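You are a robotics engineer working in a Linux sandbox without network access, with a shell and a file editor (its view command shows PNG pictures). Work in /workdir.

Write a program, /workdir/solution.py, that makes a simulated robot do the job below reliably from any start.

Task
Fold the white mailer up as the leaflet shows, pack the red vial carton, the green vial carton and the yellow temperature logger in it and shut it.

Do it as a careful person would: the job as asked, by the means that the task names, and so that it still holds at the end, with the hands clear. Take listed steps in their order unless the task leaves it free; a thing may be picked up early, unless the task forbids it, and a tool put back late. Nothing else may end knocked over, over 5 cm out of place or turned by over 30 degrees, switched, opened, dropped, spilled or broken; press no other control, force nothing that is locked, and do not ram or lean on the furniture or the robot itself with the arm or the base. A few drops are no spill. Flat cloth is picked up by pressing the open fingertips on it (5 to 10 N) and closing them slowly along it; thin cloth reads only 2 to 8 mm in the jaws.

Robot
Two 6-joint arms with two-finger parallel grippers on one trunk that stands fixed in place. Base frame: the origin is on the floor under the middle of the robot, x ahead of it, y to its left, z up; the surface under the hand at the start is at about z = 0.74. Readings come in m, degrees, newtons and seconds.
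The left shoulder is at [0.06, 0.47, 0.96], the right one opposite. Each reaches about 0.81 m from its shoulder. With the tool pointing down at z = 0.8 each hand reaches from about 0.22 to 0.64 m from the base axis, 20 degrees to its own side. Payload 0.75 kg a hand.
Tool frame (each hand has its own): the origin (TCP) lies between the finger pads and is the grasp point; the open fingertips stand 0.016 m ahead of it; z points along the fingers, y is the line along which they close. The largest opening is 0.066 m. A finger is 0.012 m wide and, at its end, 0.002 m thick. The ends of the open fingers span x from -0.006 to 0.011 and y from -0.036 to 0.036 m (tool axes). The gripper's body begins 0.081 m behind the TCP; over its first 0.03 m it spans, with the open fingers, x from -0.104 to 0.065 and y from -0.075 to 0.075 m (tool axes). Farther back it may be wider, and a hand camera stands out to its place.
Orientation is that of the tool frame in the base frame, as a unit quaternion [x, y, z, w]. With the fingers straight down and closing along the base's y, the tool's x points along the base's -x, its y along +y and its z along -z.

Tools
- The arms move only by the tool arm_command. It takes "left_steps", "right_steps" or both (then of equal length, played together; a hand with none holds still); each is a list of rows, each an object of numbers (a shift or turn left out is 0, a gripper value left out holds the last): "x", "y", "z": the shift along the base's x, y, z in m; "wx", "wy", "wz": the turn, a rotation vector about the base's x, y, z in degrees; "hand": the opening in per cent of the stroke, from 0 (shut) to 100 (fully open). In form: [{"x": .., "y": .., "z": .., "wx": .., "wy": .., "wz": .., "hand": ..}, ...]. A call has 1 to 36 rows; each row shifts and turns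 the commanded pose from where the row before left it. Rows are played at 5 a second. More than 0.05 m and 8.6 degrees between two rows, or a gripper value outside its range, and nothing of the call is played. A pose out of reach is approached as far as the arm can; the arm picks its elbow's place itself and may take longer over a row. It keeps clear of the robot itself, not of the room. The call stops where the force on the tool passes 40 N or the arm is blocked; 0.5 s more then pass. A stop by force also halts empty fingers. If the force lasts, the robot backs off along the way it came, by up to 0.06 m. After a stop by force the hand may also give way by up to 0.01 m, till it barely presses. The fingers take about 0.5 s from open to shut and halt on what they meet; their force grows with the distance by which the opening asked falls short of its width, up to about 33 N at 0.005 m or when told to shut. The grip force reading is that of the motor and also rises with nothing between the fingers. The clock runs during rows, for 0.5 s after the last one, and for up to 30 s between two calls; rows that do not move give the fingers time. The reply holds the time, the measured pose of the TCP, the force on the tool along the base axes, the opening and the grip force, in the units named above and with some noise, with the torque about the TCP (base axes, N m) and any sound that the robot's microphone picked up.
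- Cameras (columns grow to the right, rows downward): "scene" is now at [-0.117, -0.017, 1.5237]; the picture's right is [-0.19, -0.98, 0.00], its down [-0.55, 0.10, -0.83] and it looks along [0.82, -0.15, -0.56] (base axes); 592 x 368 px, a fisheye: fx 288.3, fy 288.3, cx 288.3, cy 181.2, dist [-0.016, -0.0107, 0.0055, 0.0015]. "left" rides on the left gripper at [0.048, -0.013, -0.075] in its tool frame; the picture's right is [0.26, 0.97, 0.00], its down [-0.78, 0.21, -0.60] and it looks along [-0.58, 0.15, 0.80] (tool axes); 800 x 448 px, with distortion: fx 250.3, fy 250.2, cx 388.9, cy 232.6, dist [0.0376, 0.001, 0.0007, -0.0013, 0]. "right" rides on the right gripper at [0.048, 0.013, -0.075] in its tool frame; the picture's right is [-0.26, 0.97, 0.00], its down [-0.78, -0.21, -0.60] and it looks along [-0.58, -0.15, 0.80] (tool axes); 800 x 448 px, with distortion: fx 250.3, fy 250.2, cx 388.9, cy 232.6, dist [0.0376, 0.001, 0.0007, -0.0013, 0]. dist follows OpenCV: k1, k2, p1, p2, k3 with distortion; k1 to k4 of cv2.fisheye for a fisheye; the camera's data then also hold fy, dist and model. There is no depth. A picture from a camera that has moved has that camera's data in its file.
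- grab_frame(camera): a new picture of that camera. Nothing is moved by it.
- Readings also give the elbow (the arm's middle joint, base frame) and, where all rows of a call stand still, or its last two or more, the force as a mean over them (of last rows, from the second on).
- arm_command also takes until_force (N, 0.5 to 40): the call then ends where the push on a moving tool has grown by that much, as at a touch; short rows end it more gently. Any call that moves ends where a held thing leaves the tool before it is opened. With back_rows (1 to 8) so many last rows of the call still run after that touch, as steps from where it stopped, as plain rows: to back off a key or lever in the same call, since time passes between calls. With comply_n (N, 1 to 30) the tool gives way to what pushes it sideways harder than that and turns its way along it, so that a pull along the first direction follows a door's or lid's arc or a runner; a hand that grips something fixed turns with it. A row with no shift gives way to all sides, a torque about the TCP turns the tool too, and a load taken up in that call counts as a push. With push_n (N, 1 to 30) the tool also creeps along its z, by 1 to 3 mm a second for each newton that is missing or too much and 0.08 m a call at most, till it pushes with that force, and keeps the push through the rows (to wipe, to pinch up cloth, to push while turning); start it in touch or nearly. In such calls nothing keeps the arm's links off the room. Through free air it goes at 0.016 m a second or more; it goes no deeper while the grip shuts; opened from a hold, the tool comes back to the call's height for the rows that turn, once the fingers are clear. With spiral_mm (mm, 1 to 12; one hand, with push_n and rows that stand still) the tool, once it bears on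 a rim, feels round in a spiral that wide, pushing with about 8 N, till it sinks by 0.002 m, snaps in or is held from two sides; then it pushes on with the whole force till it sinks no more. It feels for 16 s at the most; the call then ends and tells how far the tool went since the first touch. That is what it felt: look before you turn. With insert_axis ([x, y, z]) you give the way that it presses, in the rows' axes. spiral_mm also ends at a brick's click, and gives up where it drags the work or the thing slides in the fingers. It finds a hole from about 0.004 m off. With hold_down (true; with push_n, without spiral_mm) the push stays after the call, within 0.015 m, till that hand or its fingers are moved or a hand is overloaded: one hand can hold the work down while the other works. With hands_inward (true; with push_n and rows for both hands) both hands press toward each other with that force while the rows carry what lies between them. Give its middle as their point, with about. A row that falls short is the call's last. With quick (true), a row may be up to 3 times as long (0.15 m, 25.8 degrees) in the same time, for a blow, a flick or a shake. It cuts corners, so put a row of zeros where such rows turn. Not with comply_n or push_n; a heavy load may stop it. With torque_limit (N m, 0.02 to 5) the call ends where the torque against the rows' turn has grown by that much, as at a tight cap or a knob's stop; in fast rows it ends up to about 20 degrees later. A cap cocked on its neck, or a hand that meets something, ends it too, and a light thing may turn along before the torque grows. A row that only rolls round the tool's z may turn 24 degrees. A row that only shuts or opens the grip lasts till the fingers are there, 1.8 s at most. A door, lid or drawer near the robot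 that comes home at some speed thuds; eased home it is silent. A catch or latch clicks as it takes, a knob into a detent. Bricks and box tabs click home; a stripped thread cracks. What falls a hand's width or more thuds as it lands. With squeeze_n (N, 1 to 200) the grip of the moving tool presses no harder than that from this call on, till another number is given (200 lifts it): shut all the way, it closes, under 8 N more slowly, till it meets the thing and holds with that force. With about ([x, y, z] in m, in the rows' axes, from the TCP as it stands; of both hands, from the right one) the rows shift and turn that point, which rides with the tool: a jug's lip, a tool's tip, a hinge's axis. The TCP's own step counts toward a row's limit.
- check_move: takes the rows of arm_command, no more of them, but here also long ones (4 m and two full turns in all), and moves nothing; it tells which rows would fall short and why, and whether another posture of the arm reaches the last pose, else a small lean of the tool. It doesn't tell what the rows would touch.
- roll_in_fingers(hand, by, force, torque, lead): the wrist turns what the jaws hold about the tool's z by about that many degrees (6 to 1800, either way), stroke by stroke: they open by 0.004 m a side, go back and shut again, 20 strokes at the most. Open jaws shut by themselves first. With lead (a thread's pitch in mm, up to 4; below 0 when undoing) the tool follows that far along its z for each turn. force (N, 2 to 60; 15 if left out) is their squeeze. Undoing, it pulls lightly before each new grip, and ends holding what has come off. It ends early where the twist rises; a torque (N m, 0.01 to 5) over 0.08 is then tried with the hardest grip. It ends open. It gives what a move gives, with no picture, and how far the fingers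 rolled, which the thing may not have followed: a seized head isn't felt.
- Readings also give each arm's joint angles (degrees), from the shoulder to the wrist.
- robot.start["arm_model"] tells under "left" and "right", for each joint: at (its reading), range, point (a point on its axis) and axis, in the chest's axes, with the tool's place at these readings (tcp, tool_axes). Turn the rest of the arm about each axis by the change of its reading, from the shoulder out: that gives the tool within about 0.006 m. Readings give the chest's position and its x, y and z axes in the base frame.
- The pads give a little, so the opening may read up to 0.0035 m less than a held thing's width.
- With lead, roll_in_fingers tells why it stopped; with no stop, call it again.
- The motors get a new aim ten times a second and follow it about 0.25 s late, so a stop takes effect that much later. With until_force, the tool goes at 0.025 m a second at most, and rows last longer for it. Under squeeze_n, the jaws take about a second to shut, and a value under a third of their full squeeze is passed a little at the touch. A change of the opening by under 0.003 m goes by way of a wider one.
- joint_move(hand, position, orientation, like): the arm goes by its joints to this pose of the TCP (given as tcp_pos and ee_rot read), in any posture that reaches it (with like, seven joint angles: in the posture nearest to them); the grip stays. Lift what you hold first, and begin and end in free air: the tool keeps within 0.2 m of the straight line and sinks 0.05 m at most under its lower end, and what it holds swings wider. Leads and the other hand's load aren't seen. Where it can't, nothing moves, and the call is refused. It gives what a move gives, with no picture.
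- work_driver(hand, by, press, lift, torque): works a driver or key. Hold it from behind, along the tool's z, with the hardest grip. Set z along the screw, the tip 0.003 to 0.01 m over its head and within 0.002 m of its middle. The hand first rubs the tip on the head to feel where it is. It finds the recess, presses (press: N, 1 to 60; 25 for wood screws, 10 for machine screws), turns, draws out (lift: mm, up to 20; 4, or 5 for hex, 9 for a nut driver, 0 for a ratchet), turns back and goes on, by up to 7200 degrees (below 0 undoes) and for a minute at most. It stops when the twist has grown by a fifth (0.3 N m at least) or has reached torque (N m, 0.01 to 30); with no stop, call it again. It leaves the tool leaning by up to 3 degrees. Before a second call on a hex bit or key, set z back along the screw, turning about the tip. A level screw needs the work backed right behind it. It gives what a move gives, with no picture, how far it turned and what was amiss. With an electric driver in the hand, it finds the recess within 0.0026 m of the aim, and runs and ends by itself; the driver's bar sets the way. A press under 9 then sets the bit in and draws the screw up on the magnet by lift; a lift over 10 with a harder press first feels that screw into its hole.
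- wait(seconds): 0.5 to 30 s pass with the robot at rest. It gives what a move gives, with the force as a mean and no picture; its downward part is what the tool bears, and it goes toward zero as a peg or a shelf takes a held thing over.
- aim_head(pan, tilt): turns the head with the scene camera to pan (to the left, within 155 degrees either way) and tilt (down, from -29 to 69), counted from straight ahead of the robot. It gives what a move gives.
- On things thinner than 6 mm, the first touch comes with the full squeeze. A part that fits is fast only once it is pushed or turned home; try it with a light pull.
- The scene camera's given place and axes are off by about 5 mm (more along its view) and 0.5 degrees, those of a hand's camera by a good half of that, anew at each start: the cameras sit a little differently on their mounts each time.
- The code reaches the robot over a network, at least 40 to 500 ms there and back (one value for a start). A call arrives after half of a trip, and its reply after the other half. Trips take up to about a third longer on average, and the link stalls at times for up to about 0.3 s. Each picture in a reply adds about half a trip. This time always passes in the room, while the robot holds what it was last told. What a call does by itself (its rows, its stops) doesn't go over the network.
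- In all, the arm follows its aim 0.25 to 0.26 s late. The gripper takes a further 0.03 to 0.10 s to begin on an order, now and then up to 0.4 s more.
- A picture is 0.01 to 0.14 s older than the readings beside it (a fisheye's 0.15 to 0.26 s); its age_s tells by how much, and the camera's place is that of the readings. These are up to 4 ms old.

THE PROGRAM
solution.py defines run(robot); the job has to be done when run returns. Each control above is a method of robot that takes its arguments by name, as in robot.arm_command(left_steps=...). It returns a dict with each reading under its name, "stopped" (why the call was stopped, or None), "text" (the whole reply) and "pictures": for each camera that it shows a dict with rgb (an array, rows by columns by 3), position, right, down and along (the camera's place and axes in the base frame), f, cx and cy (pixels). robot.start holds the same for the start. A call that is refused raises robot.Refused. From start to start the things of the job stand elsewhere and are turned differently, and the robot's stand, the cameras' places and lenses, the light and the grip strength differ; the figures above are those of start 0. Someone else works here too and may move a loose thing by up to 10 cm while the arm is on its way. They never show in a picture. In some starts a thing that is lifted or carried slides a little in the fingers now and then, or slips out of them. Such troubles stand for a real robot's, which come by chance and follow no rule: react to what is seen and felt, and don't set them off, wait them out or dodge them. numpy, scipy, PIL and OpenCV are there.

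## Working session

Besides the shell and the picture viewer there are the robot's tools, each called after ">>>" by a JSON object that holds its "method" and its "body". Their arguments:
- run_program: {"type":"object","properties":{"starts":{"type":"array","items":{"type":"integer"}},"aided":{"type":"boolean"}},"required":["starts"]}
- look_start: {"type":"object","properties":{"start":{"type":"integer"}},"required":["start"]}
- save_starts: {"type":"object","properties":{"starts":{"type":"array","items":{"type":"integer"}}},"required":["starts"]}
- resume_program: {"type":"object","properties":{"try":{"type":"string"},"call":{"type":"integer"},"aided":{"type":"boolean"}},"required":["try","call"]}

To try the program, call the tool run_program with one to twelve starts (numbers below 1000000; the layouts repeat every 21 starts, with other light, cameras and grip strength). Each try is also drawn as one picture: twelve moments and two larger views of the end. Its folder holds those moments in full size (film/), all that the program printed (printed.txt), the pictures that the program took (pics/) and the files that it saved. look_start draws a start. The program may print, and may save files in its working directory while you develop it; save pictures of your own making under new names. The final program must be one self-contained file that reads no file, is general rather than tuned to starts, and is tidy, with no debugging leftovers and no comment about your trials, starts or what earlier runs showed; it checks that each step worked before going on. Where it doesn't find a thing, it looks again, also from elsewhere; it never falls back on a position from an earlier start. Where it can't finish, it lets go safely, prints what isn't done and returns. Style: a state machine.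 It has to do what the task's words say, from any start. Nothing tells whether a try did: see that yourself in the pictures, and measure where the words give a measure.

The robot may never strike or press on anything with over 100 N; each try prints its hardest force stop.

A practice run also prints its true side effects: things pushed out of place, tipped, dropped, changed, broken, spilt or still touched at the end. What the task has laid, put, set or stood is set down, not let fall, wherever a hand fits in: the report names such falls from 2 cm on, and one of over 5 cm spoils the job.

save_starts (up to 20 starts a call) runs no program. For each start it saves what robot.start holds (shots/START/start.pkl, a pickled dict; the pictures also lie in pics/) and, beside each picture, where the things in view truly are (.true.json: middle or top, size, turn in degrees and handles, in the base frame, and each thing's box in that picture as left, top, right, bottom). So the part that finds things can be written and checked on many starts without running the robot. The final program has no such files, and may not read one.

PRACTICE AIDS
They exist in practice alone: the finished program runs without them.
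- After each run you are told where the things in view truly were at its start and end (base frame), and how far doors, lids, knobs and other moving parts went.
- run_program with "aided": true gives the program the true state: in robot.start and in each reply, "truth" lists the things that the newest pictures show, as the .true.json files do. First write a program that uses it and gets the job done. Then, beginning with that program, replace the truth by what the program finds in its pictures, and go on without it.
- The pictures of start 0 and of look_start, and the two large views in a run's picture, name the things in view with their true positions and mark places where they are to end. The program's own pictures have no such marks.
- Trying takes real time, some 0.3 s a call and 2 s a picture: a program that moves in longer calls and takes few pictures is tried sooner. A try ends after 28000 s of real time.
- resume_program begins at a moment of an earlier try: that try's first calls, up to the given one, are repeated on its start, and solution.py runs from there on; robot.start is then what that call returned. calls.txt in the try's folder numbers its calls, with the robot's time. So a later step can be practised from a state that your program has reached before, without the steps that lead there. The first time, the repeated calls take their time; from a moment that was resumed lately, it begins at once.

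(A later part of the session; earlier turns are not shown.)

```bash
cd /workdir; wc -l dev/*.py; cat dev/moves.py
```

```text
    36 dev/calib.py
   220 dev/debug.py
   131 dev/kin.py
   131 dev/model.py
   626 dev/moves.py
   441 dev/rig.py
   475 dev/steps.py
   354 dev/track.py
   160 dev/view.py
  2574 total


# ---------------------------------------------------------------- holding and sliding the mailer
# Lengths that pass through mm(), and those in the tables of keys, are millimetres in the mailer's frame.

def lower(rig, hand, p, along, closing, width, z):
    """Brings both fingertips down over a point of the card, to a height. Returns their pose for any height."""
    at = lambda z: rig.box @ pose(mm(*p, z), along, closing, UP)
    rig.travel(hand, [at(40) @ shift(0, 0, -0.05), at(40), at(5)], width)
    rig.move({hand: [at(40), at(z)]}, speed=0.08, settle=1)
    return at


def touch_down(rig, tips):
    """Lowers fingertips (hand -> pose) till they touch, and trims the hands so that they just do at these poses."""
    going = list(tips)
    for depth in (0, 0.003, 0.006):
        rig.move({hand: shift(0, 0, -depth) @ tips[hand] for hand in going}, speed=0.025)
        going = [hand for hand in going if (hand.tip - hand.aimed)[2, 3] < 0.0025 and hand.force[2] < 13]
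        if not going:
            break
    for hand, tip in tips.items():
        hand.trim = np.clip(hand.trim + (hand.tip - tip)[2, 3] - 0.001, -0.006, 0.006)


def bear_down(rig, hand, tip, force, speed):
    """Presses on the card, with the reading (which includes the joints' friction) well under the robot's limit."""
    rig.move({hand: tip}, speed=speed, push={hand: -force * UP})
    excess = np.linalg.norm(hand.force) - 24
    if excess > 1:
        rig.follow(hand, [(tip, (min(excess, force) - force) * UP)])


def hold(rig, hand, p, along, closing=None, width=0.03, force=10):
    """Holds the card down at a point with both fingertips."""
    at = lower(rig, hand, p, along, cross(along, UP) if closing is None else closing, width, 13)
    touch_down(rig, {hand: at(5.5)})
    bear_down(rig, hand, at(5), force, 0.001)


def let_go(rig, hand, away):
    """Stops pressing and draws the hand off."""
    rig.move({hand: hand.aimed})
    lifted = shift(0, 0, 0.008) @ hand.aimed
    rig.move({hand: [lifted, frame(rig.box[:3, :3] @ away) @ lifted]}, speed=0.1)


def stand_inside(rig, hand, v, width):
    """Holds the floor down, with the backs of the fingers as stops for the front and back walls."""
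    at = lower(rig, hand, (0, hand.sign * v), (0, -hand.sign * 0.25, -1), (1, 0, 0), 0.04, 20)
    if width > 0.043:
        rig.grip({hand: width})      # while off the floor, which the fingertips would drag along
    rig.move({hand: at(10)}, speed=0.025)
    bear_down(rig, hand, at(5), 13, 0.007)


def leave_inside(rig, hand):
    rig.move({hand: shift(0, 0, 0.002) @ hand.aimed})
    if hand.opening > 0.033:
        rig.grip({hand: 0.03})
    let_go(rig, hand, mm(0, hand.sign * 25, 110))


def on_ridge(rig, box, s, z):
    """Both fingers laid across the top of a side wall; in front of the lid's wing, if that has come down."""
    u = -22 if rig.angles['lid'] < 10 else -38
    return box @ pose(mm(u, s * 76, z + 65), (0, -s * 0.92, -0.39), (1, 0, 0), -UP)


def sliding_hold(rig, hand):
    """Where a hand presses to slide the mailer: its pose for a pose of the mailer and a height, and its opening."""
    if hand.side in rig.locked:
        return lambda box, z: on_ridge(rig, box, hand.sign, z), 0.025
    spot = mm(-25, hand.sign * 146)
    spot[0] += np.clip(0.27 - apply(rig.box, np.r_[spot, 0])[0], 0, 0.04)      # the gripper keeps off the robot's base
    if rig.angles['back'] < 30:
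        spot = apply(inv(rig.box), (max(rig.box[0, 3], 0.27), rig.box[1, 3] + 0.085 * hand.sign, TABLE))[:2]
    return lambda box, z: pose(apply(box, np.r_[spot, z / 1000]), (-0.1, -0.7 * hand.sign, -1), (0, 1, 0)), 0


def slide(rig, goal, holds, drive):
    """Presses both hands, which hover over their holds, on the card and slides the mailer to a goal."""
    start, push = rig.box, {}
    rig.move({h: at(start, 13) for h, at in holds.items()}, speed=0.07, settle=1)
    touch_down(rig, {h: at(start, 5) for h, at in holds.items()})
    rig.move({h: at(start, 4) for h, at in holds.items()}, speed=0.003, push={h: -7 * UP for h in holds})
    for hand, at in holds.items():
        way = unit((at(goal, 0) - at(start, 0))[:3, 3] + 1e-6)
        digging = max(0, way @ hand.tip[:3, 2])      # a finger that is pushed the way it points presses harder
        push[hand] = drive * way - max(1, 7 - 6 * digging - max(0, hand.force[2] - 19) / 2) * UP
    rig.move({h: at(goal, 4) for h, at in holds.items()}, speed=0.04, push=push)
    rig.box = goal
    rig.move({h: shift(0, 0, 0.003) @ h.tip for h in holds})
    rig.move({h: at(goal, 50) for h, at in holds.items()}, speed=0.1)


# ---------------------------------------------------------------- lifting a flat flap

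class Rub:
    """One pad rubbing up the edge of a flat flap, which friction takes along."""

    def __init__(self, rig, hand, u, v, length):
        self.rig, self.hand, self.length = rig, hand, length
        self.hinge, self.out = mm(u, hand.sign * v, 0.6), np.array([0, hand.sign, 0.0])

    def ray(self, degrees):
        return np.cos(np.radians(degrees)) * self.out + np.sin(np.radians(degrees)) * UP

    def at(self, degrees, beyond):
        p = self.hinge + (self.length + beyond) / 1000 * self.ray(degrees)
        return self.rig.box @ pose(p, -0.15 * self.out - UP, UP - self.out, (-1, 0, 0), STROKE)

    def load(self, degrees, lift):
        return self.rig.box[:3, :3] @ (lift * min(1, degrees / 10) * self.ray(degrees + 90) - 7 * self.ray(degrees))

    def come(self):
        self.rig.travel(self.hand, [shift(0, 0, 0.09) @ self.at(0, 20), self.at(0, 0), self.at(50, 0)], STROKE)

    def stroke(self, steps):
        rig, hand = self.rig, self.hand
        rig.move({hand: shift(0, 0, 0.01) @ self.at(0, 7)}, settle=1)
        touch_down(rig, {hand: self.at(0, 7)})
        rig.follow(hand, steps)
        rig.move({hand: self.at(25, 15)}, speed=0.07)


def rub_ear(rig, wall, hand):
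    """Lifts an ear of the front or back wall off the table, far enough for a finger to get under it."""
    rub, down = Rub(rig, hand, FACING[wall] * 84, 90, 49), -1.5 * UP
    at, load = rub.at, lambda degrees: rub.load(degrees, 1.5)
    rub.come()
    for _ in range(2):
        rub.stroke([(at(0, 2), down), (at(0, -2), down), (at(0, -2), load(0) / 2 + down), (at(0, -2), load(0)),
                    (at(22, -3.5), load(22)), (at(45, -5), load(45)),
                    (at(55, -10), load(45) / 2), (at(55, -10), 0 * UP)])
    rig.move({hand: shift(0, 0, 0.09) @ at(0, 20)})


def rub_side(rig, hand):
    """Lifts a side flap off the table, turning it about its innermost crease."""
    rub, down = Rub(rig, hand, 0, 93.2, 131), -2 * UP
    at, load = rub.at, lambda degrees: rub.load(degrees, 2)
    rub.come()
    rub.stroke([(at(0, 4), down), (at(0, -1), down), (at(0, -1), load(0) / 2 + down), (at(0, -1), load(0) + down / 2)]
               + [(at(45 * t, -1 - 2 * t), load(45 * t) * (1 - t * t / 2)) for t in (0.2, 0.45, 0.72, 1)]
               + [(at(45, -3), 0 * UP)])


# ---------------------------------------------------------------- the front and back walls

def hold_wall(rig, wall, hand):
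    hold(rig, hand, (FACING[wall] * 82, hand.sign * 35), (-0.2, -hand.sign * 0.3, -1))


def ear_grip(box, wall, s, degrees):
    """Fingertips on an ear, next to its crease, with the wall at an angle."""
    panel, along = folded(wall, {wall: degrees}), unit((0, -s * 0.72, -0.69))
    normal = unit(cross(panel[:3, 0], along))
    p = apply(panel, mm(FACING[wall] * 103, s * 90, 1.5)) + 0.009 * cross(panel[:3, 0], normal)
    return box @ aim(p, along, normal)


def pinch(rig, hand, what):
    """Shuts the jaws on card."""
    rig.grip({hand: 0})
    if not 0.001 < hand.width < 0.006:
        raise Trouble(f'the {hand.side} hand did not get hold of the {what}')


def pinch_ear(rig, wall, hand):
    """Shuts the jaws on a wall's ear; while the wall lies flat, one finger first slips under the raised ear."""
    s, f = hand.sign, FACING[wall]

    def under(v, z, width, u=88):
        p = mm(f * u, s * v, z) + width / 2 * unit((0, -s * 0.69, 0.72))
        return rig.box @ frame(p, ear_grip(np.eye(4), wall, s, 0)[:3, :3])

    arc = [ear_grip(rig.box, wall, s, a) for a in np.linspace(rig.angles[wall], 160, 17)]
    if rig.angles[wall] < 30:
        entry = [under(190, 80, STROKE), under(158, 12, STROKE), under(150, 5, STROKE)]
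        rig.travel(hand, entry + arc + [arc[15] @ shift(0, 0, -0.1)], STROKE)
        rig.move({hand: entry[1:]}, speed=0.08, settle=1)
        rig.move({hand: [under(130, 5, STROKE), under(120, 12, STROKE)]}, speed=0.04)
        rig.move({hand: under(104, 4, 0.028, 103)}, speed=0.02, opening={hand: 0.028})
        rig.move({hand: arc[0]}, speed=0.008, opening={hand: 0.006})
    else:
        rig.travel(hand, [arc[0] @ shift(0, 0, -0.08)] + arc + [arc[15] @ shift(0, 0, -0.1)], 0.055)
        rig.move({hand: arc[0]}, speed=0.05, settle=1)
    pinch(rig, hand, wall + ' ear')


def lay_wall_over(rig, wall, hand, helper):
    """Turns a wall over toward the floor by its pinched ear, while the helper holds a side flap."""
    hold(rig, helper, (FACING[wall] * -10, helper.sign * 150), (-0.3, hand.sign * 0.55, -0.78))
    rig.follow(hand, [(ear_grip(rig.box, wall, hand.sign, a), -UP * np.interp(a, (60, 120, 170), (0, 4, 12)))
                      for a in range(6, 151, 6) if a > rig.angles[wall]])
    rig.angles.update({wall: 147, f'{hand.side} {wall} ear': -38, f'{helper.side} {wall} ear': -27})
    let_go(rig, helper, mm(0, helper.sign * 20, 90))


def press_wall(rig, wall, hand, holder):
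    """Takes over a wall that the holder has laid over, presses it toward the floor and lets it rise."""
    s, f = hand.sign, FACING[wall]

    def on(degrees, off=0):
        p = apply(folded(wall, {wall: degrees}), mm(f * 108, s * 15, -off))
        return rig.box @ pose(p, (-0.3 * (wall == 'back'), -s * 0.15, -1), (0, 1, 0), (-f, 0, 0))

    away = frame(rig.box[:3, :3] @ mm(f * 45, 0, 20)) @ on(100)
    rig.travel(hand, [shift(0, 0, 0.06) @ on(142), on(142), on(165), on(100), away], 0.02)
    rig.move({hand: on(142, 5)}, speed=0.06)
    rig.follow(hand, [(on(144), -4 * UP), (on(148), -10 * UP)])
    rig.move({holder: holder.tip})
    rig.grip({holder: 0.02})
    rig.move({holder: holder.aimed @ shift(0, 0, -0.1)})
    for a, force in ((153, 14), (157, 17), (160, 19)):
        if np.linalg.norm(hand.force) < 29:
            rig.follow(hand, [(on(a), -force * UP)] * 2)
    rig.follow(hand, [(on(a), -max(0, a - 135) / 3 * UP) for a in range(155, 99, -8)])
    rig.move({hand: away}, speed=0.06)
    if wall == 'back':
        rig.move({hand: frame(rig.box[:3, :3] @ mm(10, s * 170, 30)) @ away})
    rig.angles.update({wall: 95, f'left {wall} ear': -38, f'right {wall} ear': -38})


def bend_lid_back(rig, hand):
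    """Bends the upright lid back, out of the way, by one of its wings."""
    def grip(lid):
        panel, along = folded('lid', {'back': 94, 'lid': lid}), unit((0, -hand.sign * 0.9, -0.43))
        normal = unit(cross(panel[:3, 0], along))
        p = apply(panel, mm(170, hand.sign * 82, 1.5)) + 0.008 * cross(panel[:3, 0], normal)
        return rig.box @ aim(p, along, normal)

    arc, back = [grip(lid) for lid in np.linspace(rig.angles['lid'], -100, 21)], shift(0, 0, -0.085)
    rig.travel(hand, [arc[0] @ back] + arc + [grip(-50) @ back], 0.04)
    rig.move({hand: arc[0]}, speed=0.06, settle=1)
    pinch(rig, hand, 'wing')
    rig.move({hand: arc[1:]}, speed=0.05)
    rig.move({hand: [grip(lid) for lid in range(-95, -49, 5)]}, speed=0.06)
    rig.grip({hand: 0.04})
    rig.move({hand: grip(-50) @ back})
    rig.angles.update({'back': 89, 'lid': -45, hand.side + ' wing': 8})


# ---------------------------------------------------------------- ears and wings
# One finger stays outside the parent panel while the other goes round the crease and lays the flap flat on it.

def wrap_key(panel, s, u, along, v, inner, outer, force=0):
    """A key for jaws that reach along a panel from its side, their pads so far inside and outside of it."""
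    f = np.sign(u)
    tip = panel @ pose(mm(u, s * v, 1.5 + (inner + outer) / 2), (-f * along, -s, 0), UP, camera=(-f, 0, 0))
    return tip, (inner - outer) / 1000, -s * force * panel[:3, 1]


# distance from the crease of the wall, then v, inner pad, outer pad and push
EAR = [(110, 190, -52, -52), (50, 160, -52, -52), (28, 112, -52, -52), (28, 124, -20, -20), (28, 126, 12, -12),
       (28, 111, 34, -12), (28, 88, 40, -10, 3), (28, 74, 38, -8, 6), (28, 67, 29, -6, 6), (28, 68, 14, -5, 2),
       (28, 70, 0, 0), (28, 70, 0, 0), (28, 73, 26, 0), (25, 80, 40, 2), (25, 82, 43, 4), (25, 100, 40, 0),
       (90, 160, 37, -10)]
# v, inner pad, outer pad and push
WING = [(180, -30, -30), (150, -20, -20), (122, -14, -14), (119, 24, -14), (111, 35, -16), (98, 43, -16),
        (80, 44, -16, 3), (66, 40, -14, 6), (57, 30, -10, 6), (56, 14, -6, 2), (58, 0, 0), (58, 0, 0), (62, 26, 0),
        (72, 44, -2), (78, 50, -2), (100, 50, -4), (160, 45, -12)]


def wrap(rig, hand, keys):
    """Comes in, folds the flap over and leaves."""
    rig.travel(hand, [key[0] for key in keys], 0)
    rig.stroke(hand, keys[1:3], speed=0.08)
    rig.stroke(hand, keys[3:12])
    rig.stroke(hand, keys[12:], speed=0.07)


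def fold_ear(rig, wall, hand):
    panel = rig.box @ folded(wall, {wall: np.clip(rig.angles[wall], 87, 93)})
    wrap(rig, hand, [wrap_key(panel, hand.sign, FACING[wall] * (54 + h), 0.49, *key) for h, *key in EAR])
    rig.angles.update({wall: 90, f'{hand.side} {wall} ear': 91})


def fold_wing(rig, hand):
    lid = rig.box @ folded('lid', {'back': 90, 'lid': rig.angles['lid']})
    wrap(rig, hand, [wrap_key(lid, hand.sign, 176, 0.32, *key) for key in WING])
    rig.angles[hand.side + ' wing'] = 91


def lead_tuck(rig, hand, u, far, rest):
    """Pinches the tuck flap from its side at u, and takes the lid and the flap to far angles and back to rest."""
    def grip(lid, tuck):
        panel = folded('tuck', {'back': 90, 'lid': lid, 'tuck': tuck})
        return rig.box @ panel @ pose(mm(u, hand.sign * 58, 1.5), (-0.3, -hand.sign, 0), UP, (-1, 0, 0))

    out = [grip(*angles) for angles in np.linspace((rig.angles['lid'], rig.angles['tuck']), far, 14)]
    home, back = [grip(*angles) for angles in np.linspace(far, rest, 8)[1:]], shift(0, 0, -0.05)
    rig.travel(hand, [out[0] @ back] + out + home + [home[-1] @ back], 0.03)
    rig.move({hand: out[0]}, speed=0.06, settle=1)
    pinch(rig, hand, 'tuck flap')
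    rig.move({hand: out[1:]}, speed=0.05)
    rig.move({hand: home}, speed=0.06)
    rig.grip({hand: 0.03})
    rig.move({hand: home[-1] @ back})
    rig.angles['lid'], rig.angles['tuck'] = rest


# ---------------------------------------------------------------- the side walls

def side_key(box, s, v, z, lean, width):
< truncated lines 318-332 >
...se of roll_key.
LIFT = [(262, 70, 56, 66), (240, 12, 59, 66), (180, 12, 59, 66), (176, 22, 59, 66), (162, 42, 57, 66),
        (140, 60, 54, 66), (116, 70, 50, 66), (150, 58, 52, 66), (215, 62, 52, 66), (240, 70, 52, 0)]
SWEEP = [(230, 24, 50, 0), (180, 28, 50, 0), (158, 55, 50, 0), (128, 75, 45, 0), (97, 82, 42, 0)]
ROLL = [(30, 12, 42), (60, 17, 42), (90, 23, 38), (120, 32, 27), (145, 40, 14)]
SQUEEZE = [(98, 26, -4, 34), (98, 14, -4, 38), (98, 14, -4, 29), (97.5, 17, -4, 14), (92, 18, -4, 0)]
RESWEEP = [(210, 40, 68, 66), (140, 26, 68, 66), (116, 39, 64, 66), (98, 46, 55, 66)]


def locked_angles(side):
    angles = {'outer': 90, 'top': 80, 'inner': 100, 'front ear': 90, 'back ear': 90}
    return {f'{side} {name}': angle for name, angle in angles.items()}


def side_keys(rig, hand):
    lift, sweep, squeeze = ([side_key(rig.box, hand.sign, *key) for key in keys] for keys in (LIFT, SWEEP, SQUEEZE))
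    return lift, sweep, [roll_key(rig.box, hand.sign, *key) for key in ROLL], squeeze


def lift_side(rig, hand):
    """Slips a finger under a side flap that stands off the table and creases the outer wall."""
    lift, sweep, roll, squeeze = side_keys(rig, hand)
    rig.travel(hand, [key[0] for key in lift + sweep + roll + squeeze], STROKE)
    rig.move({hand: lift[1][0]}, settle=1)
    rig.stroke(hand, lift[2:7], speed=0.05)
    rig.stroke(hand, lift[7:], speed=0.08)
    rig.angles[hand.side + ' outer'] = 32


def roll_side(rig, hand):
    """Stands the outer wall up, rolls the inner wall over the ears and draws its tabs into the floor."""
    lift, sweep, roll, squeeze = side_keys(rig, hand)
    sweep = lift[-1:] + sweep
    if rig.angles[hand.side + ' top'] > 25:      # a flap rolled before yields at its ridge, so is pushed below it
        sweep, roll = [side_key(rig.box, hand.sign, *key) for key in RESWEEP], roll[2:]
    rig.travel(hand, [key[0] for key in sweep + roll + squeeze], sweep[0][1])
    rig.stroke(hand, sweep[1:], speed=0.06)
    rig.angles.update({f'{hand.side} {name}': a for name, a in (('outer', 50), ('top', 56), ('inner', 40))})
    for _ in range(2):
        rig.stroke(hand, roll[:-1])
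        rig.stroke(hand, roll[-1:] + squeeze[:2])
        rig.stroke(hand, squeeze[2:])
        rig.grip({hand: 0})
        rig.grip({hand: 0}, squeeze_n=12)
        for z, force in ((15, 5), (13, 8), (12, 10)):
            rig.follow(hand, [(side_key(rig.box, hand.sign, 92, z, -4, 0)[0], -force * UP)] * 2)
            if 'click' in rig.heard:
                break
        rig.move({hand: shift(0, 0, 0.004) @ hand.tip})
        rig.grip({hand: 0.024}, squeeze_n=200)
        if 'click' in rig.heard:
            break
        roll = roll[-3:]
        rig.stroke(hand, squeeze[:1] + roll[::-1], speed=0.06)
    rig.move({hand: side_key(rig.box, hand.sign, 102, 100, 0, 24)[0]})
    rig.angles.update(locked_angles(hand.side))


# ---------------------------------------------------------------- shutting the lid

def hold_ridge(rig, hand):
    """Presses on the top of a side wall, where the fingers also stop the lid's wing."""
    at = lambda z: on_ridge(rig, rig.box, hand.sign, z)
    rig.travel(hand, [at(30) @ shift(0, 0, -0.05), at(30), at(5)], 0.025)
    rig.move({hand: [at(20), at(6)]}, speed=0.08, settle=2)
    rig.move({hand: at(4)}, speed=0.004, push={hand: -8 * UP})


def leave_ridge(rig, hand):
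    rig.move({hand: hand.aimed})
    rig.move({hand: shift(0, 0, 0.003) @ hand.aimed})
    rig.move({hand: frame(rig.box[:3, :3] @ mm(-5, hand.sign * 60, 20)) @ hand.aimed})


def back_up(rig, hand):
    """Lays the back of a finger against the back wall, as a stop."""
    for slant in (0.45, 0.38, 0.3):
        along = (-slant, -hand.sign * 0.75, -0.48)
        at = lambda u, z: rig.box @ pose(mm(u, hand.sign * 24, z), along, cross(along, UP), -UP)
        if hand.can_follow([at(85, 80), at(68, 42), at(58, 42)]):
            break
    rig.travel(hand, [at(85, 80), at(68, 42), at(58, 42)], 0)
    rig.move({hand: at(68, 42)}, speed=0.08, settle=2)
    rig.move({hand: at(60, 42)}, speed=0.02)


def lid_key(box, s, lid, tuck, d, a, off, lean):
    """A key with the front fingertip on the tuck flap and the rear one off the lid's top, d and a from their crease."""
    along = unit((lean, -s * 0.825, -0.565))
    panels = [folded(name, {'back': 90, 'lid': lid, 'tuck': tuck}) for name in ('tuck', 'lid')]
    tips = contacts = np.array([apply(panels[0], mm(221.5 + d, -s * 10, 0)), apply(panels[1], mm(221.5 - a, 0, -off))])
    across = np.zeros(3)
    for _ in range(4):
        tips = contacts - [0.0053 * abs(across @ panel[:3, 2]) * panel[:3, 2] for panel in panels]
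        tips[1, 1] -= (tips[1] - tips[0]) @ along / along[1]
        across = cross(unit(tips[1] - tips[0]), along)
    width = np.linalg.norm(tips[1] - tips[0])
    return box @ pose(tips[0], along, tips[1] - tips[0], (0, s, 0), span=width), width, 0 * UP


# The arguments of lid_key.
RAISE = [(-45, 52, 27, -26, 25, -0.05), (-40, 72, 26, -18, 27, -0.05), (-25, 77, 25, -8, 24, -0.05),
         (-10, 79, 25, 8, 18, -0.05), (5, 80, 25, 20, 10, -0.05), (18, 80, 26, 26, 5, -0.05)]
CATCH = [(24, 82, 31, 28, 5, -0.05), (24, 92, 35, 30, 6, 0), (22, 105, 35, 30, 4, 0), (18, 116, 34, 30, 0, 0)]
ENTER = [(30, 117, 34, 30, 0, 0.05), (42, 118, 34, 31, 0, 0.15), (54, 119, 33, 32, 0, 0.25), (66, 119, 32, 33, 0, 0.3)]
SEAT = [(69, 102, 22, 33, 0, 0.3), (76, 60, 20, 33, 0, 0.2), (84, 30, 24, 30, 0, 0.15), (92, 15, 28, 28, 0, 0.1)]


def lid_keys(rig, hand, table):
    return [lid_key(rig.box, hand.sign, *key) for key in table]


def catch_tuck(rig, hand):
    """Presses on the tuck flap till the lid is up against the helper, then folds the flap in between the fingers."""
    lid, tuck = rig.angles['lid'], rig.angles['tuck']
    keys = lid_keys(rig, hand, [(lid, tuck, *RAISE[0][2:])] + [key for key in RAISE[1:] if key[0] > lid] + CATCH)
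    tips = [key[0] for key in keys + lid_keys(rig, hand, ENTER + SEAT)]
    rig.travel(hand, [shift(0.02, 0, 0.04) @ tips[0]] + tips + off_lid(tips[-1]), keys[0][1])
    rig.move({hand: shift(0.012, 0, 0.004) @ tips[0]}, settle=1)
    rig.stroke(hand, keys[:-len(CATCH)])
    rig.stroke(hand, keys[-len(CATCH):])
    rig.angles.update(lid=26, tuck=108)


def off_lid(tip):
    """The way on which the fingers leave the lid: out to the side, in case it springs up again."""
    return [shift(0, 0, 0.02) @ tip, shift(0, 0, 0.02) @ tip @ shift(0, 0, -0.14)]


def seat_lid(rig, hand):
    """Swings the caught tuck flap in behind the front wall and presses the lid down."""
    rig.stroke(hand, lid_keys(rig, hand, [key for key in ENTER[:-1] if key[0] > rig.angles['lid'] - 5] + ENTER[-1:]))
    rig.stroke(hand, lid_keys(rig, hand, SEAT))
    short = (hand.tip - hand.aimed)[2, 3]
    rig.move({hand: off_lid(shift(0, 0, max(0, short)) @ hand.aimed)})
    rig.angles.update({'lid': 91, 'tuck': 89} if short < 0.012 else {'lid': 65, 'tuck': 105})


def press_lid(rig, hand):
    """Presses home a lid whose tuck flap is behind the front wall."""
    def on(lid, off=0):
        p = apply(folded('lid', {'back': 90, 'lid': lid}), mm(205, 0, -off))
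        return rig.box @ pose(p, (0, -hand.sign * 0.825, -0.565), (1, 0, 0), (0, hand.sign, 0))

    angles = np.linspace(rig.angles['lid'], 92, 10)
    rig.travel(hand, [on(angles[0], 45), on(angles[0]), on(92)] + off_lid(on(92)), 0)
    rig.move({hand: on(angles[0], 8)}, speed=0.06, settle=1)
    rig.follow(hand, [(on(lid), -3 * UP) for lid in angles])
    if (hand.tip - hand.aimed)[2, 3] > 0.01:
        raise Trouble('the lid does not go down')
    rig.move({hand: off_lid(hand.aimed)})
    rig.angles.update(lid=91, tuck=89)


# ---------------------------------------------------------------- carrying the things

# How a hand may lean on a thing, the best way first: roll in degrees, and pitch as a slope.
LEANS = [(0, 0.25), (0, 0), (0, 0.5), (12, 0.25), (22, 0.25), (30, 0.25), (0, 0.9), (20, 0.6), (35, 0.6)]


def grip_on(place, item, end, roll, pitch):
    """Fingertips across a thing that lies at a place, the camera toward one of its ends."""
    return (place @ turn(UP, end) @ shift(0, 0, max(item.size[2] / 2, item.size[2] - 0.013)) @ turn((1, 0, 0), roll)
            @ pose((0, 0, 0), (pitch, 0, -1), (0, 1, 0), camera=(1, 0, 0)))


def off_thing(tip):
    """The way on which the fingers leave a thing that they have set down."""
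    return [shift(0, 0, 0.025) @ tip, shift(0, 0, 0.045) @ tip, shift(0, 0, 0.055) @ tip @ shift(0, 0, -0.03)]


def route_of(rig, hand, item, start, way):
    """The fingertips' route that takes a thing from a place along a way, leaning as needed to keep clear; or None."""
    packing = in_mailer(rig, way[-1][:3, 3])      # there the camera is on the lid's side, and the hand leans off it
    others = cKDTree(np.vstack([other.points() for other in rig.items
                                if other is not item and other.pose is not None and not other.packed] + [UP * 9]))
    for roll, pitch in LEANS:
        options = []
        for end, other, side, swing in product((0, 180), (0,) if packing else (0, 180), {roll, -roll}, (0, 180)):
            grasp = grip_on(start, item, end, side, pitch)
            places = [grip_on(place, item, other, 0, pitch) for place in way]
            lifted = shift(0, 0, (way[0] - start)[2, 3]) @ grasp
            if swing and gap(lifted, places[0])[1] < 120:      # a wide turn may go either way round
                continue
            middle = blend(lifted, places[0], 0.5)
            route = [grasp @ shift(0, 0, -0.07), grasp, lifted, turn(UP, swing, middle[:3, 3]) @ middle, *places]
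            balls = [gripper_balls(tip @ inv(TIP), item.size[1] + 0.02) for tip in route]
            near = min((others.query(centres)[0] - radii).min() for centres, radii in balls)
            if min(room_for(*ball) for ball in balls) > 0.004 and (pitch == 0.25 or not packing):
                try:
                    q = hand.posture_for(route + off_thing(route[-1]))
                except Trouble:
                    continue
                cost = gap(grasp, route[-1])[1] + swing / 4 + 10 * np.abs(q - hand.q).sum() - 2e4 * min(near, 0.005)
                options.append((cost, len(options), route))
        if options:
            return min(options)[2]
    return None


def descend(rig, hand, goal, up):
    """Lowers a hand to a pose, the last bit in steps. Where it touches, it backs off and tells how far short it is."""
    rig.move({hand: frame(0.022 * up) @ goal}, speed=0.07, settle=2)
    for height in (0.01, 0.005, 0):
        rig.move({hand: frame(height * up) @ goal}, speed=0.04)
        short = (hand.tip - goal)[:3, 3] @ up
        if short > height + 0.0025 and hand.force[2] > 12:
            rig.move({hand: frame((short + 0.002) * up) @ goal})
            return short
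    return 0


def drag_route(hand, item):
    """Fingertip poses to look at a thing, on the middle of its top (a button lies near one end), and drawn out."""
    top = np.maximum(item.pose[:3, 3], (0.17, -1, TABLE + item.size[2] + 0.001))
    veer = np.clip(15 * (top[1] - 0.32), 0, 1)      # away from the bench
    on = pose(top, (-1.35, veer, -1), UP, camera=(0, hand.sign, 0))
    return [shift(0.06, -0.05 * veer, 0.06) @ on, on, shift(0.28 - top[0], min(0, 0.32 - top[1]), 0) @ on]


def draw_out(rig, hand, item):
    """Drags a thing away from the robot's base."""
    rig.travel(hand, drag_route(hand, item), 0.04)
    sure = any(sight_item(rig, item, hand) for _ in range(3))
    over, on, drawn = drag_route(hand, item)
    if sure and gap(hand.tip, over)[0] < 0.04:
        rig.grip({hand: 0})
        rig.move({hand: shift(0.004, 0, 0.011) @ on}, speed=0.07, settle=2)
        touch_down(rig, {hand: shift(0, 0, 0.001) @ on})
        bear_down(rig, hand, on, 7, 0.003)
        rig.move({hand: drawn}, speed=0.04, push={hand: hand.push})
        rig.move({hand: [shift(0, 0, 0.02) @ drawn, shift(0.02, 0, 0.07) @ drawn]})
        item.pose = drawn @ inv(on) @ item.pose


def pick_up(rig, hand, item, way):
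    """Grips a thing, after a last look at it from just above. Returns the route on which to carry it."""
    opening, sure = item.size[1] + (0.012 if in_mailer(rig, item.pose[:3, 3]) else 0.02), False
    for _ in range(5):
        route = route_of(rig, hand, item, item.pose, way)
        if route is None:
            raise Trouble(f'the {hand.side} hand cannot reach the {item.name}')
        distance, angle = gap(hand.tip, route[0])
        if sure and distance < 0.03 and angle < 30 and hand.trace(route, hand.q) is not None:
            break
        rig.travel(hand, route, opening)
        sure = sight_item(rig, item, hand)
    else:
        raise Trouble(f'the {item.name} is not seen clearly')
    _, grasp, *route = route
    if descend(rig, hand, grasp, -grasp[:3, 2]) and hand.tip[2, 3] > TABLE + 0.018:      # lower, it is the table
        raise Trouble(f'the fingers do not get round the {item.name}')
    rig.grip({hand: 0}, squeeze_n=15)
    rig.load = hand, item, grasp, max(tip[2, 3] for tip in route)
    check_load(rig)
    return route


def check_load(rig):
    """Checks that the jaws are as far apart as the carried thing is wide."""
    hand, item = rig.load[:2]
    if not -0.005 < hand.width - item.size[1] < 0.004:
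        raise Trouble(f'the {item.name} is not held properly')


def set_free(rig):
    """Opens the jaws just enough to leave the thing that they hold, and lifts them off it."""
    hand, rig.load = rig.load[0], None
    rig.grip({hand: min(STROKE, hand.width + 0.0055)}, squeeze_n=200)
    clear, *away = off_thing(hand.aimed)
    rig.move({hand: clear}, speed=0.05)
    rig.move({hand: away})


def carry(rig, hand, item, way):
    """Takes a thing along a way and sets it down at its end."""
    *over, end = pick_up(rig, hand, item, way)
    rig.move({hand: over})
    check_load(rig)
    short = descend(rig, hand, end, UP)
    check_load(rig)
    if short > 0.012:
        raise Trouble(f'the {item.name} meets something on its way down')
    set_free(rig)
    item.pose = way[-1]


def put_back(rig):
    """Takes the thing that a hand holds back to where it was gripped."""
    hand, _, grasp, top = rig.load
    if gap(hand.tip, grasp)[0] > 0.02:
        rig.move({hand: [shift(0, 0, top - tip[2, 3]) @ tip for tip in (hand.tip, grasp)]}, speed=0.08)
        descend(rig, hand, grasp, UP)
    set_free(rig)


def make_room(rig, hand, v):
    """Goes down at v between the cartons with shut jaws, and opens them to push the cartons apart."""
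    at = lambda v, z: rig.box @ pose(mm(5, v, z), (0.25, 0, -1), (0, 1, 0), camera=(1, 0, 0))
    rig.travel(hand, [at(v, 90), at(v, 10)] + off_thing(at(0, 10)), 0)
    rig.move({hand: at(v, 55)}, settle=1)
    if descend(rig, hand, at(v, 16), UP) > 0.012:
        raise Trouble('the fingers do not get between the cartons')
    rig.stroke(hand, [(at(1, 20), 0.044, 0 * UP)], speed=0.02)
    rig.grip({hand: 0.025})
    rig.move({hand: off_thing(hand.aimed)})
```

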